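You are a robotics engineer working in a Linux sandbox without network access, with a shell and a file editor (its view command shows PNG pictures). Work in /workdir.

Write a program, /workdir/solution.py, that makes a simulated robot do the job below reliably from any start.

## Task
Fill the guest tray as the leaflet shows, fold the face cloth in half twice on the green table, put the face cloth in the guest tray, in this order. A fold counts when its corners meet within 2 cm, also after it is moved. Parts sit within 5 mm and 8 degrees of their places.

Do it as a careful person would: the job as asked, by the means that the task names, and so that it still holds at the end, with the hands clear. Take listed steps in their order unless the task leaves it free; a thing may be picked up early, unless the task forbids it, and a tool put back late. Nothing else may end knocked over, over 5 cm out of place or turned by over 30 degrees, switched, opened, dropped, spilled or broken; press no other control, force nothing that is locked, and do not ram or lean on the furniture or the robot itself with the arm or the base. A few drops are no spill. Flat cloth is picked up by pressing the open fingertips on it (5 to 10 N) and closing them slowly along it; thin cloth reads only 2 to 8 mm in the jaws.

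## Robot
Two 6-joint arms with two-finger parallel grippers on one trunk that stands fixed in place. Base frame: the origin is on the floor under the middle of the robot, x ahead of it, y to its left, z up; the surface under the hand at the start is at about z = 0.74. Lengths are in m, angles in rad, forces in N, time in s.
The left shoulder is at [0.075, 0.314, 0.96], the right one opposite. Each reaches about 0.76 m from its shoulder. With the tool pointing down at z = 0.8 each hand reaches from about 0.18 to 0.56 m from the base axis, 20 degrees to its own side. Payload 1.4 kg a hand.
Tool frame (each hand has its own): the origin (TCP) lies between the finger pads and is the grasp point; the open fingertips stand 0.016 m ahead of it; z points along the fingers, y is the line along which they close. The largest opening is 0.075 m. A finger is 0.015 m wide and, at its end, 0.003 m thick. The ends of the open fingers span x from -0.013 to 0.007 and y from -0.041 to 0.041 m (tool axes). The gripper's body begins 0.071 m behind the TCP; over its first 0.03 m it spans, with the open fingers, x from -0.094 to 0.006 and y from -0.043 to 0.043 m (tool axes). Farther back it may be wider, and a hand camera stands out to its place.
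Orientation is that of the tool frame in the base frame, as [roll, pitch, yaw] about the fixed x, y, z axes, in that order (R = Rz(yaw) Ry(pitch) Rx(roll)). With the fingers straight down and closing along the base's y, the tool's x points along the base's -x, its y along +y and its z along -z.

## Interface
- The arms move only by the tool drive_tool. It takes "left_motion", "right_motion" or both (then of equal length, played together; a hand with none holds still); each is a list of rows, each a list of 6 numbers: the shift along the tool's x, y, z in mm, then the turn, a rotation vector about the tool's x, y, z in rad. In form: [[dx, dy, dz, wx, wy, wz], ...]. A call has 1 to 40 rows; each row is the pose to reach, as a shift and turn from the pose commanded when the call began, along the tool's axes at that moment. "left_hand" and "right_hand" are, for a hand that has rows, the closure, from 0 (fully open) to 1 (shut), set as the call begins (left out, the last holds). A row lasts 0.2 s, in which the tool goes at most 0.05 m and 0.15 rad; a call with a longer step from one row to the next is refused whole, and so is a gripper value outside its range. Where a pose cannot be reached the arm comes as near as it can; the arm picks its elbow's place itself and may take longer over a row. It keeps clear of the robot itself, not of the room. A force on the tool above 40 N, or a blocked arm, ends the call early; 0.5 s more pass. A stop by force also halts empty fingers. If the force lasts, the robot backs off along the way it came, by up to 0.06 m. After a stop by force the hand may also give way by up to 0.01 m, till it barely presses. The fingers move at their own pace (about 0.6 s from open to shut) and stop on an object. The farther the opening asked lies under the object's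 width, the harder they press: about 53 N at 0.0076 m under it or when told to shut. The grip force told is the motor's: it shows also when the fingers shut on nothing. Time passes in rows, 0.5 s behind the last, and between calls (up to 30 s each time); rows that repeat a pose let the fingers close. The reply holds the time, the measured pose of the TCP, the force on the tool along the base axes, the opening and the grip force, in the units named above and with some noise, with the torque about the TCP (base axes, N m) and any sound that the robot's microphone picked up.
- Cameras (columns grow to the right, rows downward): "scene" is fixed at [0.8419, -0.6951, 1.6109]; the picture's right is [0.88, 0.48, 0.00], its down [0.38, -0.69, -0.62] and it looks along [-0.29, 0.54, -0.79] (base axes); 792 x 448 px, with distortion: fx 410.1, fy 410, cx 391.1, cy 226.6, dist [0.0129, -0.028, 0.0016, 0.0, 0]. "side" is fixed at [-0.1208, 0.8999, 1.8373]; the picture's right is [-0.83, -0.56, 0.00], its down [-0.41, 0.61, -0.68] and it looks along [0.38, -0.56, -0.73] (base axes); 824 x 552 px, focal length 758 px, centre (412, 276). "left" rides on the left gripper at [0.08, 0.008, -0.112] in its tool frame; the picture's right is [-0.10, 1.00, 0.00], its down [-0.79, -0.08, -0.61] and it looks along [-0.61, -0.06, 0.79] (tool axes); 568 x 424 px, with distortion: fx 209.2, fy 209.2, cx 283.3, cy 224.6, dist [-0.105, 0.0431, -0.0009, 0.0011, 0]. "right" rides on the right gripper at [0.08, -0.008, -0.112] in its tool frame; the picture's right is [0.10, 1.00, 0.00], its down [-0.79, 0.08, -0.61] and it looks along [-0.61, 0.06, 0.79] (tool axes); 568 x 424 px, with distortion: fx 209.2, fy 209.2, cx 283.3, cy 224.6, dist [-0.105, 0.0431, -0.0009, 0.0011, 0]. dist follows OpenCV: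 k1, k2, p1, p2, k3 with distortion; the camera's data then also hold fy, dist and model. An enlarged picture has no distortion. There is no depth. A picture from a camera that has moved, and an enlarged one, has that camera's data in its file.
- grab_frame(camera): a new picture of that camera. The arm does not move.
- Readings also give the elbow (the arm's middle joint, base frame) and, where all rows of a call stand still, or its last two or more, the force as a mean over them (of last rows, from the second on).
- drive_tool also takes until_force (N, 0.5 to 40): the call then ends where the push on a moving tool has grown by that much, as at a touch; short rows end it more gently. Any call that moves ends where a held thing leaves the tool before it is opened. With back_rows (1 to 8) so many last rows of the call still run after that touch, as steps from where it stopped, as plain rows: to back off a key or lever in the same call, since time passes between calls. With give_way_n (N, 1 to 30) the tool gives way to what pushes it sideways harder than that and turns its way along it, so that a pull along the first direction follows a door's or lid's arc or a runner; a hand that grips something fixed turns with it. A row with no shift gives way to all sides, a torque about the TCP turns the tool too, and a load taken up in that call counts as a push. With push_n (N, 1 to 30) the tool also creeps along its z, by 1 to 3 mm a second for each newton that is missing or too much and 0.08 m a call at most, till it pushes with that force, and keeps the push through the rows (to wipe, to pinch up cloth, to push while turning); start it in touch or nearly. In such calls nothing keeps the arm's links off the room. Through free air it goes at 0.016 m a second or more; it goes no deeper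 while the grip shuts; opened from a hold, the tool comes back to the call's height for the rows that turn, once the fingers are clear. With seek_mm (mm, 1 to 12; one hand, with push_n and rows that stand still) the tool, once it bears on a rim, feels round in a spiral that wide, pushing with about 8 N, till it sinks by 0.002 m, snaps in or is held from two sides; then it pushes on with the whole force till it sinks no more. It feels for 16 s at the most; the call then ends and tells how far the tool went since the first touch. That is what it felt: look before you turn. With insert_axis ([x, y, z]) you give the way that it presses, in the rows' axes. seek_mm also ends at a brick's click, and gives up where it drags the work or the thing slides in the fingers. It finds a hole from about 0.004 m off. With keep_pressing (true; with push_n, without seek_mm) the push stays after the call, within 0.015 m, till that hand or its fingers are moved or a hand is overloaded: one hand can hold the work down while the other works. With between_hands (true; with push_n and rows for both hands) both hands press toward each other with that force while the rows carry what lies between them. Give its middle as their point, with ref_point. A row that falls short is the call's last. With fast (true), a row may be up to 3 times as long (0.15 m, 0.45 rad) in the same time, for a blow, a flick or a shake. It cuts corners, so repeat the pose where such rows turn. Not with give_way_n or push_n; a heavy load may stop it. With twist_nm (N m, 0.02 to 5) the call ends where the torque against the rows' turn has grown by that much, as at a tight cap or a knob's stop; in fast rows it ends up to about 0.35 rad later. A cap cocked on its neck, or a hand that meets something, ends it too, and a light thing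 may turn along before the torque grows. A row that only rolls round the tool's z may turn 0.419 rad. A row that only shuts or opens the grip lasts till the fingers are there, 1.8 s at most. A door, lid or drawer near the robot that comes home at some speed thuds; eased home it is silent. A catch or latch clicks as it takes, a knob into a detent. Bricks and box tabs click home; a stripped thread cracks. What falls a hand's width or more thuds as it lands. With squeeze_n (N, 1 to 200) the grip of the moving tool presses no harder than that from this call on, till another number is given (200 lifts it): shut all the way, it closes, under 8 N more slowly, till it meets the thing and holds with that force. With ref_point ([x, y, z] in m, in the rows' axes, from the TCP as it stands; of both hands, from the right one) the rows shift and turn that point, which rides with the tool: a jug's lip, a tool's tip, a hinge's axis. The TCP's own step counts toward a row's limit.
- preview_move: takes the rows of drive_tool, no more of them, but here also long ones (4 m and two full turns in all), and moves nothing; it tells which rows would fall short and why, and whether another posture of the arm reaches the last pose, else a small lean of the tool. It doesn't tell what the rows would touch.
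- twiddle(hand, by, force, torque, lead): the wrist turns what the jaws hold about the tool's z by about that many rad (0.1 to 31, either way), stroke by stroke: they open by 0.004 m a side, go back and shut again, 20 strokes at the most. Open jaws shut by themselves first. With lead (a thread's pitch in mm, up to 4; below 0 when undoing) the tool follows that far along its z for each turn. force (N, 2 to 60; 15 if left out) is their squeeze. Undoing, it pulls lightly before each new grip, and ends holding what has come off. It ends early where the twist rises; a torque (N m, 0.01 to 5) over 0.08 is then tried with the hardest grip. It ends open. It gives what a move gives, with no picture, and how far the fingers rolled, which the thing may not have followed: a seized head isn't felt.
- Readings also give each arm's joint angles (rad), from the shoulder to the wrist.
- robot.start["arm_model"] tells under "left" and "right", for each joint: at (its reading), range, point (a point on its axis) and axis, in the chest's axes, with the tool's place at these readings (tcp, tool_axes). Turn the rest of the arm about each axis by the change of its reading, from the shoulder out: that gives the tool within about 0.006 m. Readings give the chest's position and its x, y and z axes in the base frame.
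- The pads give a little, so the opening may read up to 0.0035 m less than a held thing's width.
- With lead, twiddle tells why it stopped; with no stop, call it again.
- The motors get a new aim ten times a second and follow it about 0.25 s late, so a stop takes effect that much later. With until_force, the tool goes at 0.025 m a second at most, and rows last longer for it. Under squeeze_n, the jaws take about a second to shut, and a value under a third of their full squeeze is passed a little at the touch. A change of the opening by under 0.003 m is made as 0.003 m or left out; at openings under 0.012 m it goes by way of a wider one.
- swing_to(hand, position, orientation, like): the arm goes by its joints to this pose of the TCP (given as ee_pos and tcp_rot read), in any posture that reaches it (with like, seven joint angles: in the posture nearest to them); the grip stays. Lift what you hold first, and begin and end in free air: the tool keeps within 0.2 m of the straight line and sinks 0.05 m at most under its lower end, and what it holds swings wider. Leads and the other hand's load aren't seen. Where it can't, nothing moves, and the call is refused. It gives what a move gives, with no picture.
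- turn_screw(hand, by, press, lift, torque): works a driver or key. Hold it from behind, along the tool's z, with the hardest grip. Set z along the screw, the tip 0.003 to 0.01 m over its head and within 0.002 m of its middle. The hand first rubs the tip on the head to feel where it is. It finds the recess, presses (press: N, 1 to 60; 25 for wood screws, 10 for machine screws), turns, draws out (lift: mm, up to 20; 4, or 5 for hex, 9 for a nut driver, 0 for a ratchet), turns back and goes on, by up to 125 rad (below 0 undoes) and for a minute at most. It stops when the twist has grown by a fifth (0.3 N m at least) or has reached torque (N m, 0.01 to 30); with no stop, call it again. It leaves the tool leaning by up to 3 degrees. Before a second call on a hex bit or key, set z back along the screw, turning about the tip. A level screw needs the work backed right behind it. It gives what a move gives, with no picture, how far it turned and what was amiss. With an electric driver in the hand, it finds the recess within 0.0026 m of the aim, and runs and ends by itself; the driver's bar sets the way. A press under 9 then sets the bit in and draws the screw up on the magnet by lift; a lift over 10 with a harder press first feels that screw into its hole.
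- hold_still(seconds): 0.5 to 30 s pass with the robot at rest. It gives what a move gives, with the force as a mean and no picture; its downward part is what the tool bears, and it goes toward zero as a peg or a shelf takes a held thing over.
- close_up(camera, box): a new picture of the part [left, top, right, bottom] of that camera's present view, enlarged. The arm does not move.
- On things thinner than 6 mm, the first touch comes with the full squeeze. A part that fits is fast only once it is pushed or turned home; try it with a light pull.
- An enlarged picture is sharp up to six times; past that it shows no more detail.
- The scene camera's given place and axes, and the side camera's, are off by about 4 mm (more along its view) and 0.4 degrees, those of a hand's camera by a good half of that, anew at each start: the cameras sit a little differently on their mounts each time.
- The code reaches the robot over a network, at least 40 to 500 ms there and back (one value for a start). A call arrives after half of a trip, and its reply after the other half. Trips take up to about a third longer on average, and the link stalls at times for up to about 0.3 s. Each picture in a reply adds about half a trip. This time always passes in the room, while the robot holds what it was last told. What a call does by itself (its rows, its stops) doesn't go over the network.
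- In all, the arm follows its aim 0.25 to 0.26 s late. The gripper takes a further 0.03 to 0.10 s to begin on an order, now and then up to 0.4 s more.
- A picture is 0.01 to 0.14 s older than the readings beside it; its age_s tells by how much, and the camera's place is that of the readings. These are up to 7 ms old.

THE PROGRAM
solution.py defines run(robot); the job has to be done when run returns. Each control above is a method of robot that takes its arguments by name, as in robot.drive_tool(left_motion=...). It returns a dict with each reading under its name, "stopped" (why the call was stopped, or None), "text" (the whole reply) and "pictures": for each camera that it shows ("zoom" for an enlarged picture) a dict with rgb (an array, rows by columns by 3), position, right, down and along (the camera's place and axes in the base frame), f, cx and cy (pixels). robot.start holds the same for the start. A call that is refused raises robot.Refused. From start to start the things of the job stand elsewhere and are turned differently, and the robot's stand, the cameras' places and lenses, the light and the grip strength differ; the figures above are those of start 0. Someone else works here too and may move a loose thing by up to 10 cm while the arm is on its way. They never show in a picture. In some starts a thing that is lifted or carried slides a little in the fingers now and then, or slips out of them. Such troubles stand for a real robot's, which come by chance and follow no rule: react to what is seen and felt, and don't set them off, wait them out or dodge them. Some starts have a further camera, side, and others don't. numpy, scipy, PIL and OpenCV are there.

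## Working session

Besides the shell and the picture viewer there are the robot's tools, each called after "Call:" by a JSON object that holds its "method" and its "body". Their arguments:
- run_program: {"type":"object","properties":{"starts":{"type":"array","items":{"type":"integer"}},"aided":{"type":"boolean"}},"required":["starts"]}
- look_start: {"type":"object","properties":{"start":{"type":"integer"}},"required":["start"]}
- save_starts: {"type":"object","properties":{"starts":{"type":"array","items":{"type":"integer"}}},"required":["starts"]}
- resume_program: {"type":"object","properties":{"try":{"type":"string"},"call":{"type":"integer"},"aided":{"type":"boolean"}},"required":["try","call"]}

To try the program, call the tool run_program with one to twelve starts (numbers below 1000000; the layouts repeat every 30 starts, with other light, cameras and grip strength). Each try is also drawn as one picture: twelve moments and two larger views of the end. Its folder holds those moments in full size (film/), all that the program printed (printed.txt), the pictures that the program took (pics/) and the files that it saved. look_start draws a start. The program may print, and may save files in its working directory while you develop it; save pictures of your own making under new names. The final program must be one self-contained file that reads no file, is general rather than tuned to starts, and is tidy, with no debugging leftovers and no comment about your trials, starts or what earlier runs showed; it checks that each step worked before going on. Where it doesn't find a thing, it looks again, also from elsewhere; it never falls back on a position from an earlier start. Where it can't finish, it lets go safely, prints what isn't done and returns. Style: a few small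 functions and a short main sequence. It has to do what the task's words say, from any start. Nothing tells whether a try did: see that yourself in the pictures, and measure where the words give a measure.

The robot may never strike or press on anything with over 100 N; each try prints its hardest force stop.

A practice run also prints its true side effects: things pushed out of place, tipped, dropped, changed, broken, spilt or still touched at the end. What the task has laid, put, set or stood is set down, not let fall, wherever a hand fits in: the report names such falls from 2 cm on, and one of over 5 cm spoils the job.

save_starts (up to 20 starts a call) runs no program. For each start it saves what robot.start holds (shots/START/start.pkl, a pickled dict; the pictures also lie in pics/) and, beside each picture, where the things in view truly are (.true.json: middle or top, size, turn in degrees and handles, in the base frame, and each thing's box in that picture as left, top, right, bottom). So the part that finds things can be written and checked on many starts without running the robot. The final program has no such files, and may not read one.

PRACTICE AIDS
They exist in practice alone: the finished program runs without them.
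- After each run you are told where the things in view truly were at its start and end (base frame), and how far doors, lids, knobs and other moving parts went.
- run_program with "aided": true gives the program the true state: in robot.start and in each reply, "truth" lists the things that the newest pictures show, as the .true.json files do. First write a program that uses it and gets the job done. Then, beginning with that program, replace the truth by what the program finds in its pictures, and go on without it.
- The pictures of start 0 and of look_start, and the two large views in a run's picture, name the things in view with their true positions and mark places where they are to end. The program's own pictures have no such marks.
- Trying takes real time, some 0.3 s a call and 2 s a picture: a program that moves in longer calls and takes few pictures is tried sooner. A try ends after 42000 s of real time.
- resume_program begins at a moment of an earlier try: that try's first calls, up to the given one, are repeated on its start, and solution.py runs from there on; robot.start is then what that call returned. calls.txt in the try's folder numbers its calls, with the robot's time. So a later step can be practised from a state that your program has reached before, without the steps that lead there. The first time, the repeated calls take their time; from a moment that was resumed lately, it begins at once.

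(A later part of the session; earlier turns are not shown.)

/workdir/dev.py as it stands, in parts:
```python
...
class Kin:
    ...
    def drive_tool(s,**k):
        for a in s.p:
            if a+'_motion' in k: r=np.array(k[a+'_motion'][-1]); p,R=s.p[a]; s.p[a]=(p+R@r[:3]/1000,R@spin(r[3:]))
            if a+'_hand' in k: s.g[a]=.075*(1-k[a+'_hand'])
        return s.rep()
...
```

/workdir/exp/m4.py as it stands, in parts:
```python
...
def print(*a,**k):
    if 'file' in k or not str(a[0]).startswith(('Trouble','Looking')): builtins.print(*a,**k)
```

```bash
cd /workdir && cat src/stow.py
```

```text
# ----------------------------------------------------------- filling the tray

HOVER, SQUEEZE = 0.06, 14
LEANS = (0.05, -0.1, 0.2, -0.25, 0.35, 0.5, -0.45, 0.62, 0.72, 0.8, 0.86, 0.92)


def lifted(pose, height):
    return pose[0] + height * UP, pose[1]


def hold_at(part, lean):
    """The tool's pose in the part's frame for a grip with this lean."""
    axes, height = hand_axes(0, lean), min(part.grip + 0.07 * (lean - 0.9) * (0.9 < lean < 1.1), part.height - 0.005)
    return height * UP - axes @ [-0.002, 0, TIP - (part.bite if part.stands() else 0.45 * part.radius)], axes


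def lean_of(hold):
    return np.arctan2(hold[1][0, 2], -hold[1][2, 2])


def jaws(part, spare):
    return min(2 * (part.radius + spare), OPENING)


def ease(arm, pose, margin=0.03):
    """How comfortably an arm reaches a pose and the air above it (0 at best), or None."""
    postures = [arm.solve(*lifted(pose, height), margin) for height in (-0.005, HOVER)]
    if any(q is None for q in postures):
        return None
    spare = np.minimum(postures - arm.limits[:, 0], arm.limits[:, 1] - postures).min(0)
    return -np.sum(ramp(spare, np.array([0.2, 0.2, 0.6, 0.2, 0.3, 0.3]), 0) ** 2) - 0.02 * postures[0][5] ** 2


def crowding(scene, arm, pose, part, gap, leeway=0.0):
    """How close a hand comes to other things on its way down to a pose; infinite if it meets them."""
    room = np.min([scene.room(arm, arm.solve(*lifted(pose, height)), gap, part)[:, :3] for height in (0.006, 0.03, HOVER)], 0)
    room[0, 2] -= 0.006
    return np.sum(ramp(room, 0.015, 0) ** 2) if room.min() > -leeway else np.inf


def best_approach(scene, arm, part, hold, origin, gap, posture=np.eye(3)):
    """The rating and the tool's pose of the best heading for a hold on a part at origin."""
    turns = [posture @ turn(2, angle) for angle in np.radians(np.arange(0, 360, 10))]
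    poses = [(origin + axes @ hold[0], axes @ hold[1]) for axes in turns]
    rated = [(e + scene.favoured @ pose[1][:2, 1], pose) for pose in poses if (e := ease(arm, pose)) is not None]
    best = -np.inf, None
    for rating, pose in sorted(rated, key=first, reverse=True):
        if rating > best[0]:
            best = max(best, (rating - crowding(scene, arm, pose, part, gap), pose), key=first)
    return best


def release_point(scene, part):
    """The lowest that a part's foot goes into its seat with the fingertips still over the rim."""
    seat, depth = scene.seat(part)
    return seat + max(depth + 0.009 - part.grip, 0) * UP


def seating(scene, arm, part, hold):
    """The best approach to the part's seat, for a hand that is upright enough to see into it and leaves the foot free."""
    if not -0.35 < lean_of(hold) < 0.6 or tips(hold)[2] < 0.55 * (part.grip - part.bite):
        return -np.inf, None
    return best_approach(scene, arm, part, hold, release_point(scene, part), jaws(part, 0.005))


def seatings(scene, part):
    """The rating of each arm and lean that can seat the part."""
    ratings = {(arm, lean): seating(scene, arm, part, hold_at(part, lean))[0] - 4 * (lean - 0.05) ** 2
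               for arm in scene.rig.arms for lean in LEANS}
    return {key: rating for key, rating in ratings.items() if rating > -np.inf}


def plan_pick(scene, part):
    """The arm and the tool's pose to pick a part, if possible so that it can go straight to its seat."""
    onward = seatings(scene, part)
    by_relay = max(onward.values(), default=0) - 1.0
    (origin, axes), options = part.pose(), []
    if np.linalg.norm(origin - scene.seat(part)[0]) < 0.015:
        origin[2] = max(origin[2], release_point(scene, part)[2])
    leans = LEANS + (-0.62, -0.75) + ((0.98, 1.04) if part.stands() else (1.57, -1.57, 1.9))
    for arm, lean in itertools.product(scene.rig.arms, leans):
        rating, pose = best_approach(scene, arm, part, hold_at(part, lean), origin, jaws(part, 0.009), axes)
        options.append((rating - lean ** 2 + max(onward.get((arm, lean), by_relay), by_relay), arm, pose))
    rating, arm, pose = max(options, key=first)
    log("pick", part.name, arm.side, rating, by_relay)
    return arm, pose


def plan_relay(scene, arm, part, lying=False):
    """The tool's pose to stand a held part where it can be taken anew for its seat, or to lay it so that it can be righted."""
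    onward, postures, extent = seatings(scene, part), STANDING, part.radius
    if lying or abs(lean_of(arm.hold)) > 1.15:
        onward, postures, extent = {(arm, 0.92): 0, (arm, -0.75): 0}, LYING[5:14:2], part.height / 2
    taker, gap = max(onward, key=onward.get)[0] if onward else scene.rig.right, jaws(part, 0.009)
    spots = scene.spots(0.02, 0.04)
    free = np.min(scene.clearances(spots + 0.01 * UP, part)[1:], 0) - extent
    free[scene.tray.covers(spots)] = 0
    inset = np.min(Table.size / 2 - np.abs(scene.table.local(spots)[:, :2]), 1)
    merit = -3 * ramp(free, 0.05, 0) ** 2 - 100 * (free < 0.015) - 3 * ramp(inset, 0.11, 0.03) ** 2
    for reacher in (arm, taker):
        merit -= ((np.linalg.norm((spots - reacher.base)[:, :2], axis=1) - 0.38) / 0.15) ** 4
    options = []
    for (spot, score), axes in itertools.product(peaks(spots, merit, 10, 0.04), postures):
        origin = scene.resting(part, spot, axes)
        rating, pose = best_approach(scene, arm, part, arm.hold, origin, gap, axes)
        if pose and score > -100:
            ways = [best_approach(scene, a, part, hold_at(part, lean), origin, gap, axes)[0] + onward[a, lean]
                    for a, lean in onward if a is taker]
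            options.append((rating + max(ways + [-20]) + 0.5 * score, pose))
    if not options and postures is STANDING:
        return plan_relay(scene, arm, part, lying=True)
    if not options:
        raise Trouble(f"there is no room to put down the {part.name}")
    log("relay", max(options, key=first)[0], max(options, key=first)[1][0])
    return max(options, key=first)[1]


def hold_of(part, tool):
    """The tool's pose in the frame of a part that its jaws have centred."""
    axes = part.pose()[1]
    pinched, axis = (part.world(part.grip * UP) - tool[0]) @ tool[1] * [1, 0, 1], unit(axes[:, 2] @ tool[1] * [1, 0, 1])
    frame = np.array([np.cross([0, 1, 0], axis), [0, 1, 0], axis])
    return frame @ (part.grip * axis - pinched), frame


def holding(arm):
    """Whether the jaws still stand at the width of their load."""
    if arm.load and not -0.006 < arm.gap - 2 * arm.load.radius < 0.004:
        arm.load = None
    return arm.load is not None


def close_look(scene, arm, *points):
    return scene.rig.look(arm, np.concatenate([point + block([-0.04] * 3, [0.04] * 3, 1) for point in points]))


def sight_part(part, shot):
    """Measure a loose part in a close shot, setting out from all round where it should be; gives the share found."""
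    (origin, axes), best = part.pose(), (-1, None)
    for shift in [np.zeros(3), 0.007 * UP, *at_level(ring(0.011, 6), 0.0), -0.007 * UP]:
        if best[0] < 0.8:
            part.put(origin + shift, axes, (0.01, 0.01, 0.005, *leeway_to_turn(axes, 0.1)))
            best = max(best, (fit_part(part, [shot], 0.005), part.pose()), key=first)
    part.put(*best[1])
    return best[0]


def pick(scene, arm, part, pose):
    """Look at a part from just above it, grip it and lift it."""
    rig, gap, planned = scene.rig, jaws(part, 0.009), part.world(part.grip * UP)
    travel(scene, arm, arm.solve(*lifted(pose, HOVER)), gap)
    shot = close_look(scene, arm, *(part.middle() + at_level(ring(0.012, 6), 0.0)))
    share = sight_part(part, shot)
    pose = pose[0] + part.world(part.grip * UP) - planned, pose[1]
    log("close", part.name, share, (part.world(part.grip * UP) - planned) * 1000, "true", dev_true(part))
    if share < 0.55:
        part.frame = None
        scene.locate(part, [shot], STANDING + LYING)
        raise Trouble(f"the {part.name} is not as it was")
    if ease(arm, pose, 0) is None or crowding(scene, arm, lifted(pose, 0.003), part, gap, 0.002) == np.inf:
        raise Trouble(f"there is no room at the {part.name}")
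    rig.follow({arm: [lifted(pose, 0.6 * HOVER), lifted(pose, 0.006), lifted(pose, 0.002), pose, pose]}, 0.07)
    rig.settle(arm, pose[0], 0.0025, weights=(1, 1, 1 if part.stands() else 0.25))
    rig.grip({arm: 0.0}, SQUEEZE, 6)
    arm.load, arm.hold = part, hold_of(part, arm.pose())
    log("gripped", arm.gap, arm.hold[0])
    if holding(arm):
        rig.follow({arm: [lifted(pose, 0.01), lifted(pose, HOVER)]}, 0.08)
    if not holding(arm):
        raise Trouble(f"the {part.name} is not in the fingers")


def tell_top_from_foot(scene, part):
    """Take that end of a lying part of one colour for its top which shows more detail: a stamp or a wick."""
    shots = list(shots_around(scene, part.middle(), leftwards(part.pose()[1][:, 2])))
    scene.locate(part, shots, LYING)
    (origin, axes), face = part.pose(), np.concatenate([ring(radius) for radius in np.linspace(0, 0.65 * part.radius, 15)])
    shots.sort(key=lambda shot: shot.position @ axes[:, 2])
    foot, top = [np.abs(sample(cv2.Laplacian(np.sqrt(shot.smooth), -1), shot.project(part.world(at_level(face, height))))).std()
                 for shot, height in ((shots[0], 0.0), (shots[-1], part.height))]
    log("ends", foot, top, axes[:, 2], [unit(shot.position - part.middle()) @ axes[:, 2] for shot in shots])
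    if foot > top:
        part.put(origin + part.height * axes[:, 2], turn(2, np.pi) @ axes)


def inspect_load(arm, shot, doubt):
    """Measure how a part sits in the fingers."""
    part = arm.load
    share = measure(part, shot, carried(arm.pose(), arm.hold), doubt)
    log("load", part.name, share, part.place.value * 1000, "true", dev_true(part))
    if share > 0.45:
        arm.hold = hold_of(part, arm.pose())
    else:
        part.put(*carried(arm.pose(), arm.hold))


def upright_at(arm, foot, tool=None):
    """The tool's pose that has the load upright with its foot at a point."""
    position, axes = tool or arm.pose()
    origin, frame = arm.load.pose()
    righting = spin(np.cross(frame[:, 2], UP))
    return foot + righting @ (position - origin), righting @ axes


def unhand(scene, arm, spare):
    part, arm.load = arm.load, None
    scene.rig.grip({arm: jaws(part, spare)})
    scene.rig.follow({arm: [lifted(arm.aim(), 0.01), lifted(arm.aim(), HOVER)]}, 0.07)


def put_down(scene, arm, pose):
    """Set the load on the table."""
    rig, part, (foot, axes) = scene.rig, arm.load, carried(pose, arm.hold)
    travel(scene, arm, arm.solve(*lifted(pose, HOVER)))
    inspect_load(arm, close_look(scene, arm, arm.pose()[0]), 0.002)
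    if part.stands():
        pose = upright_at(arm, foot)
    rig.follow({arm: [lifted(pose, height) for height in (0.03, 0.008, 0.004, 0.001, -0.002, -0.003)]}, 0.07)
    log("stood", (arm.pose()[0] - pose[0]) * 1000)
    part.put(foot, axes)
    unhand(scene, arm, 0.011)


def sight_seat(scene, arm, doubt, enough):
    """Measure the load and its seat in one picture; the tool's pose that has the foot level with the seat's rim."""
    part = arm.load
    shot = close_look(scene, arm, arm.pose()[0], *(scene.seat(part)[0] + at_level(ring(0.035, 6), 0.0)))
    inspect_load(arm, shot, doubt)
    shot.hide(part.world(part.corners))
    before = shot.pose()
    if not scene.follow_tray([shot], enough=enough):
        raise Trouble("the tray is not where it was")
    if part.name == "soap":
        fit_part(scene.parts[0], [shot], 0.002)
    seat, depth = scene.seat(part)
    after = shot.pose()
    return upright_at(arm, before[0] + before[1] @ after[1].T @ (seat + depth * UP - after[0]))


def insert(scene, arm, pose):
    """Lower the load into its seat; where it catches on the rim, rub a squat part round, and else try a little aside."""
    rig, part = scene.rig, arm.load
    travel(scene, arm, arm.solve(*lifted(pose, HOVER)))
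    rim = sight_seat(scene, arm, 0.002, 0.4)
    if not seating(scene, arm, part, arm.hold)[1]:
        raise Trouble(f"the {part.name} is badly held")
    sink = scene.seat(part)[0][2] + scene.seat(part)[1] - release_point(scene, part)[2] + 0.002
    enough = max(0.004, sink - 0.0065)
    for aside in at_level([[0, 0], [0, 0], *-ring(0.0014, 4)], 0.0):
        rig.follow({arm: [lifted(rim, height) for height in (0.02, 0.012, 0.008, 0.007, 0.007, 0.007)]}, 0.06)
        rim = sight_seat(scene, arm, 0.001, 0.16)
        foot = rim[0] - rim[1] @ arm.pose()[1].T @ (arm.pose()[0] - part.pose()[0]) + aside
        rig.settle(arm, arm.pose()[0] + 0.9 * (foot - part.pose()[0]), 0.0006, (3, 4), (1, 1, 0))
        above, height = arm.aim(), arm.aim()[0][2] - rim[0][2]
        log("above", (arm.pose()[0] - rim[0]) * 1000, "true offset", dev_offset(scene, part))
        rig.follow({arm: [lifted(above, -height - sink)] * 2}, 0.015)
        log("sunk", (arm.pose()[0] - rim[0]) * 1000, "true offset", dev_offset(scene, part))
        if rim[0][2] - arm.pose()[0][2] < enough and part.height < 3 * part.radius:
            turns = np.linspace(0, 1, 30)
            circles = at_level(np.resize(ring(0.004, 10), (30, 2)) * (0.3 + 0.7 * turns[:, None]), -height - sink)
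            rig.follow({arm: [(above[0] + offset, above[1]) for offset in [*circles, circles[0] * UP]]})
            log("rubbed", (arm.pose()[0] - rim[0]) * 1000, "true offset", dev_offset(scene, part))
        if rim[0][2] - arm.pose()[0][2] > enough:
            part.put(scene.seat(part)[0], np.eye(3))
            return unhand(scene, arm, 0.005)
    raise Trouble(f"the {part.name} does not go into its place")


def stands_in_seat(scene, part, shots):
    """Whether shots from several sides show a part upright and as low as it gets only in its seat."""
    (seat, depth), fits = scene.seat(part), []
    for lean in (0.35, 0.03):
        part.put(seat, np.eye(3), (0.005, 0.005, 0.003, lean, lean, 1e-4), depth)
        fit_part(part, shots, 0.004)
        share = refine(shots, [part], [part.place] + [shot.error for shot in shots], (6, 3, 2))
        fits.append((share, np.linalg.norm(part.place.value / [0.014, 0.014, 0.006, 0.13, 0.13, 1]) < 1))
    log("seated", len(shots), part.name, share, part.place.value * 1000, "true offset", dev_offset(scene, part), fits)
    return any(sits and share > max(0.44, max(fits)[0] - 0.1) for share, sits in fits)


def is_seated(scene, arm, part):
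    """Look whether a part sits level in its seat; if it does not seem to, look again from several sides."""
    middle = part.middle()
    shot = close_look(scene, arm, *(middle + at_level(ring(0.03, 6), 0.0)))
    scene.follow_tray([shot])
    seat, depth = scene.seat(part)
    share = measure(part, shot, (seat, np.eye(3)), 0.002, depth)
    log("seated", 1, part.name, share, part.place.value * 1000, "true offset", dev_offset(scene, part))
    if share > 0.5 and np.all(np.linalg.norm(part.place.value.reshape(2, 3), axis=1) < [0.005, 0.11]) and not DEV.get("doubt"):
        return True
    with contextlib.suppress(Trouble):
        return stands_in_seat(scene, part, list(shots_around(scene, middle, unit(arm.base[:2] - middle[:2]), 0.07)))
    return False


def back_off(scene):
    """After a trouble: let empty fingers open, and raise the hands off the table."""
    scene.rig.rest()
    for arm in scene.rig.arms:
        low = TABLE_Z + 0.09 - arm.aim()[0][2]
        with contextlib.suppress(Trouble):
            if not holding(arm) and low > 0:
                scene.rig.grip({arm: arm.gap + 0.014})
        with contextlib.suppress(Trouble):
            if low > 0:
                scene.rig.follow({arm: [lifted(arm.aim(), low)]}, 0.07)


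def take_stock(scene, shots):
    """Find the tray, the cloth and the loose parts; if need be from all lookouts, and also lying on their sides."""
    found, missing = scene.find_tray_again(shots), scene.update(shots, STANDING)
    if missing or not found:
        shots = look_round(scene, range(len(LOOKOUTS)))
        found, missing = scene.find_tray_again(shots), scene.update(shots, STANDING + LYING)
    log("stock", found, [part.name for part in missing])
    for part in missing:
        part.frame = None
    if not found:
        raise Trouble("the tray is not found")


def move_on(scene, part):
    """Take a part one step on: into its seat, or to where the hand for that can take it."""
    arm = next((arm for arm in scene.rig.arms if arm.load), None)
    if not arm:
        if not part.frame:
            raise Trouble(f"the {part.name} is not found")
        if part.head is part.foot and not part.stands():
            tell_top_from_foot(scene, part)
        arm, pose = plan_pick(scene, part)
        if not pose:
            raise Trouble(f"the {part.name} is out of reach")
        make_way(scene, arm)
        pick(scene, arm, part, pose)
    pose = seating(scene, arm, part, arm.hold)[1]
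    if not pose:
        return put_down(scene, arm, plan_relay(scene, arm, part))
    insert(scene, arm, pose)
    part.stowed = is_seated(scene, arm, part)
    if not part.stowed:
        raise Trouble(f"the {part.name} does not sit in its place")


def stow(scene, part):
    """Put a part in its place, looking round anew after each trouble, and at length favouring other headings."""
    for attempt in range(12):
        scene.favoured = 0.6 * (attempt > 3) * turn(2, 2.4 * attempt)[:2, 0]
        try:
            move_on(scene, part)
        except Trouble as trouble:
            log("TROUBLE", trouble)
            print(f"Looking again: {trouble}.")
            back_off(scene)
            take_stock(scene, look_round(scene))
        if part.stowed:
            return
    raise Trouble(f"the {part.name} does not get to its place")


def fill_tray(scene):
    for part in scene.parts:
        if not part.stowed:
            stow(scene, part)


def check_parts(scene):
    """Look once more at the parts in the tray, of which the dish goes with the soap; tells whether all are in place."""
    for part in scene.parts[1:]:
        ratings = seatings(scene, part)
        if part.stowed and ratings:
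            arm, lean = max(ratings, key=ratings.get)
            make_way(scene, arm)
            travel(scene, arm, arm.solve(*lifted(seating(scene, arm, part, hold_at(part, lean))[1], HOVER)), OPENING)
            part.stowed = is_seated(scene, arm, part)
    return all(part.stowed for part in scene.parts)
```

```bash
cd /workdir && cat > solution.py <<'E'
import numpy as np
def show(tag,o):
    T={t['name'].split()[-1]:t for t in o.get('truth',[]) if 'centre' in t}
    print(tag,round(o['t'],1),[(k,T[k]['centre'],T[k].get('turn',T[k].get('yaw')),T[k].get('tilt')) for k in('tray','dish') if k in T],o['right_ee_pos'],o['right_tcp_rot'],o['right_finger_gap'],o['right_wrist_force'])
def run(robot):
    show('start',robot.start)
    show('hold',robot.hold_still(seconds=3))
    show('open',robot.drive_tool(right_motion=[[0]*6]*3,right_hand=1-.066/.075))
    for i in range(5):
        show('up',robot.drive_tool(right_motion=[[0,0,-12,0,0,0]]))
E
```

```text
(no output)
```

Call:
{"method": "resume_program", "body": {"try": "070_start63", "call": 109, "aided": true}}

```text
start 63: the program ran to its end; ended at 208 s after 7 calls; force stops 0; side effects: none; picture: runs/071_start63/film.png
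truly, at the start (base frame, m): guest tray middle [0.475, -0.27, 0.753], turned 176.0 degrees; round soap dish middle [0.513, 0.249, 0.751], turned -104.0 degrees; round honey soap middle [0.409, 0.286, 0.754], turned -87.0 degrees; hand salve pot middle [0.323, 0.177, 0.761], turned -53.0 degrees; votive candle middle [0.33, 0.036, 0.765], turned 67.0 degrees; lip balm tube middle [0.404, 0.182, 0.773], turned -85.0 degrees; face cloth middle [0.453, 0.048, 0.758], its own corners [[0.495, 0.029, 0.743], [0.515, -0.065, 0.747], [0.402, 0.035, 0.743], [0.483, 0.17, 0.743]], 31% lying open; green table top [0.61, -0.05, 0.74], turned -90.0 degrees; guest tray top [0.478, -0.218, 0.746], turned 176.0 degrees
truly, at the end (base frame, m): guest tray middle [0.488, -0.26, 0.753], turned 164.0 degrees; round soap dish middle [0.518, -0.375, 0.757], turned 121.0 degrees; round honey soap middle [0.409, 0.286, 0.754], turned -87.0 degrees; hand salve pot middle [0.323, 0.177, 0.761], turned -53.0 degrees; votive candle middle [0.33, 0.036, 0.765], turned 67.0 degrees; lip balm tube middle [0.404, 0.182, 0.773], turned -85.0 degrees; face cloth middle [0.453, 0.048, 0.758], its own corners [[0.495, 0.029, 0.743], [0.515, -0.065, 0.747], [0.402, 0.035, 0.743], [0.483, 0.17, 0.743]], 31% lying open; green table top [0.61, -0.05, 0.74], turned -90.0 degrees; guest tray top [0.502, -0.21, 0.746], turned 164.0 degrees; soap mould leaflet middle [0.69, -0.311, 0.533], turned 0.0 degrees; guest tray leaflet middle [0.748, 0.015, 0.873], turned -88.0 degrees
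start 199.0 [('tray', [0.475, -0.27, 0.753], 176.0, 0), ('dish', [0.53, -0.375, 0.759], 133.0, 1)] [0.5255, -0.3733, 0.772] [3.131, 0.042, 2.136] 0.0539 [0.3, -0.2, 0.7]
hold 202.5 [('tray', [0.475, -0.27, 0.753], 176.0, 0), ('dish', [0.53, -0.375, 0.759], 133.0, 1)] [0.5256, -0.3733, 0.772] [3.131, 0.042, 2.136] 0.0539 [0.0, -0.8, 0.4]
open 203.9 [('tray', [0.493, -0.263, 0.753], 166.0, 0), ('dish', [0.527, -0.377, 0.757], 123.0, 0)] [0.524, -0.3752, 0.7715] [3.141, 0.049, 2.159] 0.0638 [-0.3, 0.0, 0.6]
up 204.7 [('tray', [0.493, -0.263, 0.753], 166.0, 0), ('dish', [0.527, -0.377, 0.757], 123.0, 0)] [0.5238, -0.375, 0.7718] [3.141, 0.049, 2.159] 0.0638 [1.7, -0.9, 0.1]
up 205.7 [('tray', [0.493, -0.263, 0.753], 166.0, 0), ('dish', [0.527, -0.377, 0.757], 123.0, 0)] [0.5231, -0.3741, 0.7724] [-3.138, 0.045, 2.159] 0.0638 [1.7, -1.3, -0.6]
up 206.5 [('tray', [0.491, -0.261, 0.753], 165.0, 0), ('dish', [0.524, -0.376, 0.757], 123.0, 0)] [0.5201, -0.373, 0.7735] [-3.129, 0.035, 2.149] 0.0637 [2.5, -1.2, -4.2]
up 207.3 [('tray', [0.488, -0.26, 0.753], 164.0, 0), ('dish', [0.518, -0.375, 0.757], 121.0, 0)] [0.5112, -0.3722, 0.779] [-3.095, 0.014, 2.138] 0.0659 [-1.0, -0.2, -2.8]
up 208.1 [('tray', [0.488, -0.26, 0.753], 164.0, 0), ('dish', [0.518, -0.375, 0.757], 121.0, 0)] [0.5115, -0.3725, 0.796] [-3.096, 0.016, 2.138] 0.0659 [-0.4, 0.4, -2.3]
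```

```bash
cd /workdir && cat src/scene.py && sed -n 1,136p src/things.py
```

```text
# ----------------------------------------------------------------- the scene

STANDING = [np.eye(3)]
LEANING = [spin(at_level(way, 0.0)) for angle in (0.15, 0.3) for way in ring(angle, 10)]
LYING = [turn(2, angle) @ turn(1, np.pi / 2) for angle in np.radians(np.arange(0, 360, 20))]


def leeway_to_turn(axes, angle):
    """How freely a part may turn about each axis as it is fitted standing, leaning or lying."""
    return (0.003, 0.003, 1e-4) if axes[2, 2] > 0.999 else (angle, angle, 1e-4) if axes[2, 2] > 0.7 else (0.003, 0.003, angle)


class Heap:
    """The space that the crumpled cloth may fill: what looks like cloth from somewhere and bare from nowhere."""

    def __init__(self, cells, shots):
        self.cells = cells[self.filled(cells, shots) > 0.5]
        self.tree = cKDTree(np.r_[self.cells, [[0, 0, 0]]])

    @staticmethod
    def filled(cells, shots):
        cloth = bare = 0
        for shot in shots:
            c, seen = shot.colours(shot.project(cells)), shot.sees(cells)
            cloth = cloth + seen * is_cloth(c) * ramp(c[:, 2], -1.8, -1.4) / min(len(shots), 2)
            bare = np.maximum(bare, seen * (1 - is_cloth(c)) * ramp(c[:, 1], 0.15, 0.05) * np.maximum(is_table(c), ramp(c[:, 0], 0.2, 0.3)))
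        return np.minimum(cloth, 1) - 2 * bare

    def clearance(self, points):
        """Distance to the cloth, which may be brushed."""
        gap = np.minimum(self.tree.query(points, distance_upper_bound=0.06)[0], 0.06) - 0.006
        return np.maximum(gap, 0.009 + 0.3 * gap)


class Scene:
    """Where everything is."""

    def __init__(self, rig, table, tray, leaflet):
        self.rig, self.table, self.tray, self.leaflet = rig, table, tray, leaflet
        self.parts, self.heap, self.outline = make_parts(), None, None
        self.cloth_at_tray, self.favoured = False, np.zeros(2)

    def spots(self, step, inset=0.0):
        """A grid on the table around the leaflet."""
        spots = self.table.world(at_level(block(inset - self.table.size / 2, self.table.size / 2 - inset, step), 0))
        return spots[self.leaflet.clearance(spots) > inset]

    def clearances(self, points, but=None):
        """Distances from points to each thing on the table."""
        return [points[..., 2] - TABLE_Z, self.tray.clearance(points), self.leaflet.clearance(points) - 0.012,
                *[part.clearance(points) - 0.003 for part in self.parts if part.frame and part is not but],
                *([self.heap.clearance(points)] if self.heap and self.heap is not but else [])]

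    def room(self, arm, q, gap=None, but=None, neighbour=None):
        """What is free around the links, the fingers, the gripper's body and the load, thing by thing."""
        solids = arm.solids(q, gap)
        groups = [np.concatenate(solids[a:b]) for a, b in ((1, 3), (3, 9), (9, 13))]
        if arm.load:
            but = arm.load
            origin, axes = carried(arm.pose(q), arm.hold)
            groups.append(but.corners[::4] @ axes.T + origin)
        points, firsts = np.concatenate(groups), np.cumsum([0] + [len(group) for group in groups[:-1]])
        gaps = np.minimum.reduceat(self.clearances(points, but) + [self.rig.clearance(arm, points, neighbour)], firsts, 1)
        gaps[-1, 2] = min(gaps[-1, 2], arm.leeway(q) + 0.007)
        return gaps - [0.008, 0.001, 0.007, 0.0][:len(groups)]

    def gap_to_parts(self, arm, q):
        """How far the open hand is from the nearest part."""
        points = np.concatenate(arm.solids(q, OPENING))
        return min([part.clearance(points).min() for part in self.parts if part.frame], default=np.inf)

    def seat(self, part):
        """Where a part's foot belongs, and how deep it lies under the rim around it."""
        if part.name == "soap":
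            return self.parts[0].world([0, 0, 0.006]), 0.016
        return self.tray.world([*self.tray.pockets[part.name][:2], self.tray.floor]), self.tray.deck - self.tray.floor

    def resting(self, part, spots, axes):
        """The origins of a part that stands or lies with its middle over these spots of the table or the tray."""
        ground = self.tray.covers(spots) * np.where(self.tray.local(spots)[..., 1] > 0.048, Tray.deck, Tray.floor)
        middle = ground + (part.height / 2 if axes[2, 2] > 0.7 else part.radius)
        return at_level(spots, TABLE_Z + middle) - axes[:, 2] * part.height / 2

    def locate(self, part, shots, postures):
        """Find a loose part where it was or else anywhere in one of the postures; tells whether it is seen."""
        def evidence(pose):
            part.put(*pose, (0.008, 0.008, 0.0005, *leeway_to_turn(pose[1], 0.2)))
            share = fit_part(part, shots, 0.005)
            origin, axes = part.pose()
            return share + likeness(part, shots, origin[None], axes[:, 2])[0], (origin, axes)
        before = part.frame and part.pose()
        best = evidence(before) if before else (0, None)
        if best[0] < 1.2:
            spots, found = self.spots(0.006), []
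            for other in self.parts:
                spots = spots[other.clearance(at_level(spots, TABLE_Z + 0.02)) > 0] if other.stowed else spots
            for axes in postures:
                origins = self.resting(part, spots, axes)
                found += [(score, (origin, axes)) for origin, score in peaks(origins, likeness(part, shots, origins, axes[:, 2]), 4, 0.015)]
            if part.name != "soap" or self.parts[0].stowed:
                for axes in STANDING + LEANING:
                    origin = self.seat(part)[0] + 0.009 * (UP - axes[:, 2]) + part.radius * np.hypot(*axes[:2, 2]) * UP
                    found.append((likeness(part, shots, origin[None], axes[:, 2])[0], (origin, axes)))
            best = max([best] + [evidence(pose) for score, pose in sorted(found, key=first)[-14:] if score > 0.2], key=first)
        pose = best[1] if best[0] > 1.05 else before
        log("locate", part.name, best[0], pose and pose[0], pose and pose[1][:, 2], true_things().get(part.name, {}).get("centre"))
        part.frame = None
        if pose:
            part.put(*pose)
        return best[0] > 1.05

    def follow_tray(self, shots, place=None, enough=0.42):
        """Fit the tray, with what is in it, where it was or at a new place; tells whether it is there."""
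        stowed = [part for part in self.parts if part.stowed]
        places = [self.tray.local(part.pose()[0]) for part in stowed]
        reach = max((0.015 if place else 0.008) * shot.scale(self.tray.pose()[0]) for shot in shots)
        errors, best = [shot.error for shot in shots if shot.arm], (-1, None)
        for shift in at_level([[0, 0], *ring(0.012, 6)], 0.0):
            if best[0] < 0.6:
                tray = Tray(place or self.tray.place.value, [part.name for part in stowed])
                tray.place.value += shift
                best = max(best, (refine(shots, [tray], [tray.place] + errors, np.geomspace(max(reach, 4), 3, 3)), tray), key=first)
        tray = best[1]
        share = refine(shots, [tray], [tray.place] + errors, (2.5,))
        log("tray", share, tray.place.value)
        if share > enough:
            self.tray = tray
            for part, place in zip(stowed, places):
                part.put(tray.world(place), part.pose()[1])
        return share > enough

    def find_tray_again(self, shots):
        """Look for a tray that was moved, in one shot after the other."""
        turns = self.tray.place.value[2] + np.radians(np.arange(-87, 88, 3))
        return self.follow_tray(shots) or any(
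            self.follow_tray(shots, find_oblong(some, is_wood, Tray.size, TABLE_Z + 0.015, turns))
            for some in [shots] + [[shot] for shot in shots])

    def loose(self):
        return [part for part in self.parts if not part.stowed and all(arm.load is not part for arm in self.rig.arms)]

    def update(self, shots, postures):
        """Take in new shots; gives the loose parts that they don't show."""
        cells = (self.spots(0.01)[:, None] + np.outer(np.arange(0.004, 0.07, 0.01), UP)).reshape(-1, 3)
        self.heap = Heap(cells, shots)
        return [part for part in self.loose() if not self.locate(part, shots, postures)]

    def overview(self):
        return self.rig.look(None, self.table.world(block((-0.35, -0.45, 0), (0.25, 0.45, 0.06), 1)))


def carried(tool, hold):
    """A held part's pose, from the tool's pose and the tool's pose in the part's frame."""
    axes = tool[1] @ hold[1].T
    return tool[0] - axes @ hold[0], axes


# -------------------------------------------------------------- free movement

DRAWN_IN = np.array([0.0, 0.0, 1.3, 1.4, 0.0, 0.0])
DETOURS = sorted(itertools.product((0, 0.1, 0.25, 0.5, 1), repeat=2), key=sum)


def joint_path(knots, step):
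    return [q for a, b in zip(knots, knots[1:]) for q in np.linspace(a, b, 2 + int(np.abs(b - a).max() / step))[1:]]


def route(scene, arm, goal, gap=None):
    """The postures on the most direct way to the goal that keeps clear of everything."""
    def room(postures):
        return np.min([scene.room(arm, q, gap, neighbour=neighbour) for q in postures], (0, 2))
    other = scene.rig.other(arm)
    neighbour = other.bulk(other.goal)
    wanted = np.minimum(0.02, room([arm.goal, goal]) - 0.002)
    ways = []
    for shares in DETOURS:
        knots = [arm.goal, *[q + share * (DRAWN_IN - q) * [0, 1, 1, 1, 0, 0] for q, share in zip((arm.goal, goal), shares)], goal]
        free = room(joint_path(knots, 0.05))
        if np.all(free >= wanted):
            return knots
        ways.append(((min(free.min(), wanted.min()), np.min(free - wanted)), knots))
    (least, _), knots = max(ways, key=first)
    if least < min(wanted.min() - 0.006, 0.003):
        raise Trouble("there is no free way")
    return knots


def travel(scene, arm, goal, gap=None):
    """Bring an arm to rest at a posture."""
    if goal is None:
        raise Trouble("a pose is out of reach")
    if np.abs(goal - arm.goal).max() > 1e-6:
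        knots = route(scene, arm, goal, gap)
        path = joint_path(knots, 0.1)
        behind = [q for q in [arm.goal] + path if np.abs(q - goal).max() > 1e-6]
        ending = [goal + share * (behind[-1] - goal) for share in (0.3, 0.06, 0, 0)]
        scene.rig.play({arm: behind[1:] + ending}, gap and {arm: gap})


def make_way(scene, worker=None):
    """Park the arms, first the one that can get away."""
    arms = [arm for arm in scene.rig.arms if arm is not worker]
    with contextlib.suppress(Trouble):
        travel(scene, arms[-1], arms[-1].parked)
    for arm in arms:
        travel(scene, arm, arm.parked)


def look_round(scene, places=(0, 2, 7)):
    """Shots from some of each hand's lookouts and from the scene camera."""
    shots = []
    make_way(scene)
    for arm in scene.rig.arms:
        for place in places:
            travel(scene, arm, lookout(arm, *LOOKOUTS[place]))
            shots.append(scene.rig.look(arm))
        travel(scene, arm, arm.parked)
    return [scene.overview()] + shots


# -------------------------------------------------------- table, tray, leaflet

class Slab:
    """Something that stands level, at x, y and a turn."""

    def __init__(self, place):
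        self.place = Unknown(place, [0.02, 0.02, 0.1])

    def pose(self):
        return at_level(self.place.value, TABLE_Z), turn(2, self.place.value[2])

    def world(self, points):
        origin, axes = self.pose()
        return np.asarray(points) @ axes.T + origin

    def local(self, points):
        origin, axes = self.pose()
        return (points - origin) @ axes


def box_distance(points, low, high):
    out = np.maximum(np.subtract(low, points), points - high)
    return np.linalg.norm(np.maximum(out, 0), axis=-1) + np.minimum(out.max(-1), 0)


class Table(Slab):
    size = np.array([0.7, 0.9])

    def outlines(self, eye):
        return [(*along_loop(at_level(oblong(*self.size), -0.001), 0.012),
                 lambda inner, outer: is_table(inner) * ramp(outer[..., 0], 0.15, 0.3))]

    def inset(self, points):
        """How far points lie inside the table's edge."""
        return -box_distance(self.local(at_level(points, TABLE_Z))[..., :2], -self.size / 2, self.size / 2)


class Tray(Slab):
    size, height, deck, floor, bay = np.array([0.216, 0.32]), 0.026, 0.018, 0.006, (0.0, -0.052)
    pockets = {"dish": (-0.06, 0.1, 0.029), "pot": (0.02, 0.124, 0.021),
               "candle": (0.074, 0.082, 0.0185), "balm": (0.008, 0.068, 0.009)}
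    corners = np.concatenate([at_level(oblong(*size), 0.0), at_level(oblong(*size), height - 0.0004)])

    def __init__(self, place, filled=()):
        super().__init__(place)
        self.filled = filled

    def covers(self, points, margin=0.0):
        return box_distance(self.local(points)[..., :2], -self.size / 2, self.size / 2) < margin

    def rim(self, name):
        x, y, radius = self.pockets[name]
        return at_level(ring(radius) + [x, y], self.deck)

    def outlines(self, eye):
        def sunk(inner, outer):
            return is_wood(outer) * ramp(outer[..., 2] - inner[..., 2], 0.03, 0.2) * ramp(inner[..., 0], 0.14, 0.24)
        return [(*silhouette(self.corners, eye, 0.006), lambda inner, outer: is_wood(inner) * is_table(outer)),
                *[(*along_loop(self.rim(name), 0.003), sunk) for name in self.pockets if name not in self.filled]]

    def clearance(self, points):
        """Distance to the rim and to the deck with the pockets."""
        p = self.local(points)
        x, y = self.size / 2
        mirrored = np.concatenate([np.abs(p[..., :2]), p[..., 2:]], -1)
        return np.minimum.reduce([box_distance(mirrored, (x - 0.008, -y, -1), (x, y, self.height)),
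                                  box_distance(mirrored, (-x, y - 0.008, -1), (x, y, self.height)),
                                  box_distance(p, (-x, 0.048, -1), (x, y, self.deck))])


class Leaflet(Slab):
    sheet = np.array([[-0.096, -0.21, 0], [-0.096, 0.21, 0], [0.04, 0.21, 0.265], [0.04, -0.21, 0.265]])

    def corners(self):
        return self.world(np.r_[along_loop(self.sheet, 0.05)[0], self.sheet, [[0.096, -0.21, 0], [0.096, 0.21, 0]]])

    def clearance(self, points):
        x, y, z = np.moveaxis(self.local(points), -1, 0)
        return np.maximum.reduce([np.abs(y) - 0.21, z - 0.265, x - 0.096, 0.457 * z - 0.89 * (x + 0.096)])


def find_oblong(shots, evidence, size, z, turns):
    """The place of an oblong that has the evidence inside it and not around it."""
    step = 0.005
    grid = np.stack(np.meshgrid(np.arange(0, 1.2, step), np.arange(-0.75, 0.75, step), indexing="ij"), -1)
    votes, count = np.zeros((2, *grid.shape[:2]), np.float32)
    for shot in shots:
        pixels = shot.project(at_level(grid, z))
        votes += (evidence(shot.colours(pixels)) - 0.4) * shot.open(pixels)
        count += shot.open(pixels)
    span = np.arange(-int(0.6 * np.hypot(*size) / step), int(0.6 * np.hypot(*size) / step) + 1) * step
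    best = []
    for angle in turns:
        local = np.stack(np.meshgrid(span, span, indexing="ij"), -1) @ turn(2, angle)[:2, :2]
        out = box_distance(local, -size / 2, size / 2)
        pattern = (-np.sign(out) * (np.abs(out + 0.01) < 0.035)).astype(np.float32)
        score = cv2.filter2D(votes / np.maximum(count, 1), -1, pattern, borderType=cv2.BORDER_CONSTANT)
        best.append((score.max(), *grid.reshape(-1, 2)[score.argmax()], angle))
    return max(best)[1:]


def find_table(shots):
    """The table's place, from the first of the shots alone or else from all."""
    for some in (shots[:1], shots):
        table = Table(find_oblong(some, is_table, Table.size, TABLE_Z, np.radians(np.arange(-20, 21, 4))))
        if refine(shots[:1], [table], [table.place], (12, 6, 3)) > 0.15:
            break
    return table


def find_leaflet(shots, table):
    """The place where the sheet covers the table and has table or floor around it."""
    places = block((-0.05, -0.3, -0.07), (0.3, 0.3, 0.07), 0.01) * [1, 1, 3] + table.place.value
    middle = Leaflet.sheet.mean(0)
    score = 0
    for shot in shots:
        c = shot.colours()
        ground = np.maximum(is_table(c * [1.3, 1.3, 1]), ramp(c[..., 0], 0.5, 0.7)).astype(np.float32)
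        for grow, sign in ((0.94, -1), (1.06, 1)):
            x, y, z = (middle + grow * (along_loop(Leaflet.sheet, 0.03)[0] - middle)).T
            cos, sin = np.cos(places[:, 2:]), np.sin(places[:, 2:])
            pixels = shot.project(np.stack([places[:, :1] + cos * x - sin * y, places[:, 1:2] + sin * x + cos * y,
                                            TABLE_Z + z + 0 * cos], -1))
            score = score + sign * np.sum((sample(ground, pixels) - 0.5) * shot.open(pixels), 1)
    return Leaflet(places[score.argmax()])


def find_tray(shots):
    """The tray's place; its pockets tell which way round it stands."""
    x, y, angle = find_oblong(shots, is_wood, Tray.size, TABLE_Z + 0.015, np.radians(np.arange(0, 180, 3)))
    trays = [Tray((x, y, angle + flip)) for flip in (0, np.pi)]
    shares = [np.mean([refine([shot], [own := Tray(tray.place.value)], [own.place], (8, 4, 2)) for shot in shots]) for tray in trays]
    log("tray shares", shares)
    return trays[np.argmax(shares)]
```

```bash
cd /workdir && sed -n 1,125p src/rig.py
```

```text
# ----------------------------------------------------------------- the robot

OPENING = 0.075
TIP = 0.016
BACKLASH = np.array([2.5, 0.5, 0.3, 0.5, 2.0, 1.2]) / 1000


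class Trouble(Exception):
    """A step did not work."""


class Slip(Trouble):
    """What was between the fingers has left them."""


class Unknown:
    """Numbers that are fitted to pictures, with a Gaussian prior."""

    def __init__(self, value, spread):
        self.value = np.array(value, float)
        self.prior = self.value.copy()
        self.spread = np.broadcast_to(spread, self.value.shape)


def spin(vector):
    return cv2.Rodrigues(np.array(vector, float))[0]


def ring(radius, count=48):
    angles = np.arange(count) * 2 * np.pi / count
    return radius * np.c_[np.cos(angles), np.sin(angles)]


def block(low, high, step=0.015):
    """Points that fill a box."""
    spans = [np.linspace(a, b, int(np.ceil(abs(b - a) / step)) + 1) for a, b in zip(low, high)]
    return np.stack(np.meshgrid(*spans, indexing="ij"), -1).reshape(-1, len(spans))


def rod(a, b, radius):
    """Points on a cylinder from a to b."""
    across = np.linalg.svd(np.subtract(b, a)[None])[2][1:]
    return (np.linspace(a, b, 5)[:, None] + ring(radius, 8) @ across).reshape(-1, 3)


def plate(*sections):
    """Points on a finger from its sections (z, least x, inner y, outer y)."""
    cuts = np.concatenate([np.linspace(a, b, 4) for a, b in zip(sections, sections[1:])])
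    return np.concatenate([block((x, inner, z), (0.006, outer, z)) for z, x, inner, outer in cuts])


FINGER = [plate((TIP, -0.005, 0, 0.003), (-0.012, -0.031, 0.001, 0.007)),
          plate((-0.012, -0.031, 0.001, 0.007), (-0.037, -0.054, 0.002, 0.016)),
          plate((-0.037, -0.054, 0.002, 0.016), (-0.053, -0.096, 0.004, 0.022), (-0.085, -0.096, 0.005, 0.029))]
HAND = [block((-0.096, -0.046, -0.102), (0.006, 0.046, -0.066), 0.025),
        rod((-0.044, 0, -0.1), (-0.044, 0, -0.17), 0.032),
        block((-0.02, -0.014, -0.13), (0.08, 0.014, -0.118), 0.03),
        block((-0.012, -0.018, -0.012), (0.012, 0.018, 0.012)) @ turn(1, 0.66) + [0.0875, 0, -0.123]]


def hand_solids(position, axes, gap):
    """The fingers, the gripper's body and, last, its camera, as convex clouds of points."""
    fingers = [(piece + [0, gap / 2, 0]) * [1, s, 1] for piece in FINGER for s in (1, -1)]
    return [points @ axes.T + position for points in fingers + HAND]


HULL = np.concatenate(hand_solids(0, np.eye(3), 0.05))
HULL = HULL[ConvexHull(HULL).vertices]
TRUNK = [block((-0.08, -0.42, 0.81), (0.13, 0.42, 0.88), 0.08), rod((0, 0, 0.88), (0, 0, 1.7), 0.04)]


class Arm:
    """An arm's readings, its command, and the calibration that gives its true pose."""

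    def __init__(self, side, start):
        self.side = side
        self.base = np.array([BASE_X, SIDES[side] * BASE_Y, SHOULDER_Z])
        self.limits = np.delete(start["arm_model"][side]["range"], 2, 0) + [0.03, -0.03]
        self.limits[2, 0] = FOREARM_BEND + 0.12
        self.offsets = Unknown([0, 0.012, 0, 0, 0, 0], [0.015, 0.015, 0.015, 0.07, 0.03, 0.05])
        self.stand = Unknown([0, 0, 0, 0, -0.015], [0.015, 0.005, 0.005, 0.01, 0.01])
        self.mount = Unknown(np.zeros(6), [0.003] * 3 + [0.004] * 3)
        self.way, self.trim = np.ones(6), np.zeros(6)
        self.read(start)
        self.goal = self.q.copy()
        self.sent = self.adrift = self.parked = self.parked_bulk = self.load = self.hold = None

    def read(self, reply):
        self.reading = np.delete(reply[self.side + "_joint angles"], 2)
        self.q = self.reading - BACKLASH * self.way
        self.gap = reply[self.side + "_finger_gap"]

    def bend(self, q):
        """How far the joints truly are from their readings."""
        pitch = q[1] + q[2] + q[3]
        return self.offsets.value + [0, 0, 0, 0.012 * np.sin(pitch), 0.0075 * (q[4] - np.pi / 2) * np.cos(pitch), 0]

    def pose(self, q=None):
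        """True TCP position and tool axes."""
        q = self.q if q is None else q
        position, axes = forward(self.side, q + self.bend(q))
        tilt = spin([*self.stand.value[3:], 0])
        return tilt @ (position - self.base) + self.base + self.stand.value[:3], tilt @ axes

    def aim(self):
        return self.pose(self.goal)

    def solve(self, position, axes, margin=0.0):
        """Joint readings that put the tool truly at the pose, or None."""
        tilt = spin([*self.stand.value[3:], 0])
        q = inverse(self.side, (position - self.base - self.stand.value[:3]) @ tilt + self.base, tilt.T @ axes)
        if q is not None:
            q = q - self.bend(q - self.bend(q))
            if np.all(q > self.limits[:, 0] + margin) and np.all(q < self.limits[:, 1] - margin):
                return q
        return None

    def bearing(self, point):
        return np.arctan2(point[1] - self.base[1], point[0] - self.base[0])

    def distance(self, point):
        return np.hypot(point[1] - self.base[1], point[0] - self.base[0])
```

```bash
cd /workdir && sed -n 1,75p src/parts.py && cat kin4.py && cat dry5.py
```

```text
# ----------------------------------------------------------------- the parts

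def is_grey(c):
    return band(c[..., 0], 0.02, 0.055, 0.22, 0.29) * band(c[..., 1] - 0.17 * c[..., 2], 0.0, 0.06, 0.42, 0.55)


def is_white(c):
    glare = band(c[..., 0], -0.08, -0.04, 0.2, 0.25) * band(c[..., 1], 0.08, 0.13, 0.33, 0.4) * ramp(c[..., 2], 0.18, 0.25)
    return np.maximum(is_grey(c) * ramp(c[..., 2], -1.2, -0.7) * ramp(c[..., 1], 0.38, 0.3), glare)


def is_black(c):
    return is_grey(c) * ramp(c[..., 2], 0.4, -0.2) * ramp(c[..., 1], 0.38, 0.3)


def is_pale(c):
    return band(c[..., 0], 0.01, 0.05, 0.22, 0.3) * band(c[..., 1], -0.28, -0.18, 0.3, 0.38) * ramp(c[..., 2], -1.4, -0.9)


def is_yellow(c):
    return (ramp(c[..., 0] + 0.4 * np.maximum(c[..., 2], 0), 0.03, 0.1) * ramp(c[..., 0], 0.4, 0.32)
            * ramp(c[..., 1] + 1.1 * c[..., 0], 0, -0.06) * ramp(c[..., 1] - 0.17 * np.maximum(c[..., 2], 0), -0.17, -0.27))


def is_orange(c):
    glare = np.clip(c[..., 2] + 0.2, 0, 0.5)
    return band(c[..., 0] + 0.3 * glare, 0.29, 0.37, 0.75, 0.9) * ramp(c[..., 1] + 1.1 * c[..., 0], 0.03, -0.08)


def is_blue(c):
    return ramp(c[..., 0], 0.05, -0.05) * ramp(c[..., 1] - c[..., 0], 0.12, 0.27)


def is_red(c):
    return ramp(c[..., 0], 0.5, 0.65) * ramp(c[..., 1], -0.02, 0.1) * ramp(c[..., 0] - c[..., 1], 0.1, 0.25)


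class Part:
    """A round part. Its outline and its sharp circles are (radius, height) in mm; its origin is its foot."""

    def __init__(self, name, profile, circles, foot, head, border, grip, bite):
        self.name, self.foot, self.head = name, foot, head
        self.border, self.grip, self.bite = border / 1000, grip / 1000, bite / 1000
        self.radius, self.height = np.max(profile, 0) / 1000
        self.corners = np.concatenate([at_level(ring(r), z) for r, z in profile]) / 1000
        self.circles = [along_loop(at_level(ring(r), z) / 1000, 0.002) for r, z in circles]
        self.frame, self.stowed = None, False

    def put(self, origin, axes, spread=(0.01, 0.01, 0.0005, 0.003, 0.003, 1e-4), sunk=0.0):
        self.frame, self.place, self.sunk = (np.array(origin), axes), Unknown(np.zeros(6), spread), sunk

    def pose(self):
        origin, axes = self.frame
        turned = spin(self.place.value[3:]) @ axes
        return origin + self.place.value[:3] + (axes - turned)[:, 2] * self.grip, turned

    world, local = Slab.world, Slab.local

    def stands(self):
        return self.pose()[1][2, 2] > 0.7

    def middle(self):
        return self.world([0, 0, self.height / 2])

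    def paint(self, heights, colours):
        """How well colours suit the part at these heights."""
        return np.where(heights > self.border, self.head(colours), self.foot(colours))

    def outlines(self, eye):
        def fringe(inner, outer):
            return (0.36 + 0.64 * self.paint(points[:, 2:], inner)) * (1 - 0.6 * self.paint(points[:, 2:], outer))

        def crease(inner, outer):
exec(open('/workdir/dev.py').read())
import multiprocessing as mp
def one(s):
    sc=true_scene(s); out=[s]; globals()['log']=lambda *a:0; rng=np.random.default_rng(s)
    for p in sc.parts:
        if len(sys.argv)>1 and p.name!='dish':
            ax=LYING[rng.integers(18)]; p.put(sc.resting(p,p.pose()[0],ax),ax)
        tag=''
        try:
          for k in range(5):
            arm,pose=plan_pick(sc,p)
            if not pose: tag+='X'; break
            arm.load,arm.hold=p,hold_of(p,pose); tag+=arm.side[0]
            if seating(sc,arm,p,arm.hold)[1]: break
            pose=plan_relay(sc,arm,p); p.put(*carried(pose,arm.hold)); arm.load=None
            if p.name=='dish': tag+=str(round(1000*np.min(Table.size/2-np.abs(sc.table.local(p.pose()[0])[:2]))))
          else: tag+='LOOP'
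        except Trouble as t: tag+='T'
        arm.load=None; p.put(sc.seat(p)[0],np.eye(3)); p.stowed=True; out.append(tag)
    return ' '.join(map(str,out))
with mp.Pool(2) as p: print(' | '.join(p.map(one,range(30))))
exec(open('/workdir/dev.py').read())
import multiprocessing as mp
def confirm_outline(*a): pass
lift0=lift_off; scoop0=scoop; tl=[]
def lift_off(sc,arms): tl.append(round(abs(np.arcsin(sc.rig.right.pose()[1][2,1])),2).item()); lift0(sc,arms)
def one(s):
    sc=ktrue(s%30); sc.heap=None; tl.clear()
    if s>=30: sc.tray.place.value+=np.random.default_rng(s).uniform(-1,1,3)*([.03,.03,.25] if s<120 else [.05,.05,.6])
    for p in sc.parts: p.put(sc.seat(p)[0],np.eye(3)); p.stowed=True
    w=work_place(sc,.175); packet=w+np.array([[.02,-.15],[.168,-.15],[.168,.005],[.02,.005]])
    sc.find_tray_again=lambda s:True; sc.overview=lambda:0; sc.rig.look=lambda *a:0
    play=sc.rig.play; out=[]
    def spy(paths,gaps=None,squeeze=None):
        for a in paths:
            g=(gaps or {}).get(a,a.gap); out.append(round(1000*min(p.clearance(np.concatenate(a.solids(q,g))).min() for q in joint_path([a.goal,*paths[a]],.03) for p in sc.parts[2:])))
        play(paths,gaps,squeeze)
    sc.rig.play=spy; t=time.time(); T=[]
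    def scoop_(*a,sc0=scoop0): T.append(round(time.time()-t)); sc0(*a)
    globals()['scoop']=scoop_
    try: way=put_in_bay(sc,packet)
    except Trouble as e: return s,e
    make_way(sc); n=[]; sc.rig.look=lambda a,*k:n.append(a.side[0]+str(round((tips(a.pose())[2]-.74)*1000))); c=sc.tray.world([*Tray.bay,.02])+at_level(way*.094,0.); k=len(out)
    try: list(shots_around(sc,c,way))
    except Trouble as e: pass
    make_way(sc); return s,np.sign(sc.tray.local(at_level(way,0.)+sc.tray.pose()[0])[:2]),min(out[:k]),min(out[k:]+[999]),list(tl),len(n),n[:1],T
with mp.Pool(2) as p:
    for r in p.imap(one,eval(sys.argv[1])): print(*r,flush=True)
```

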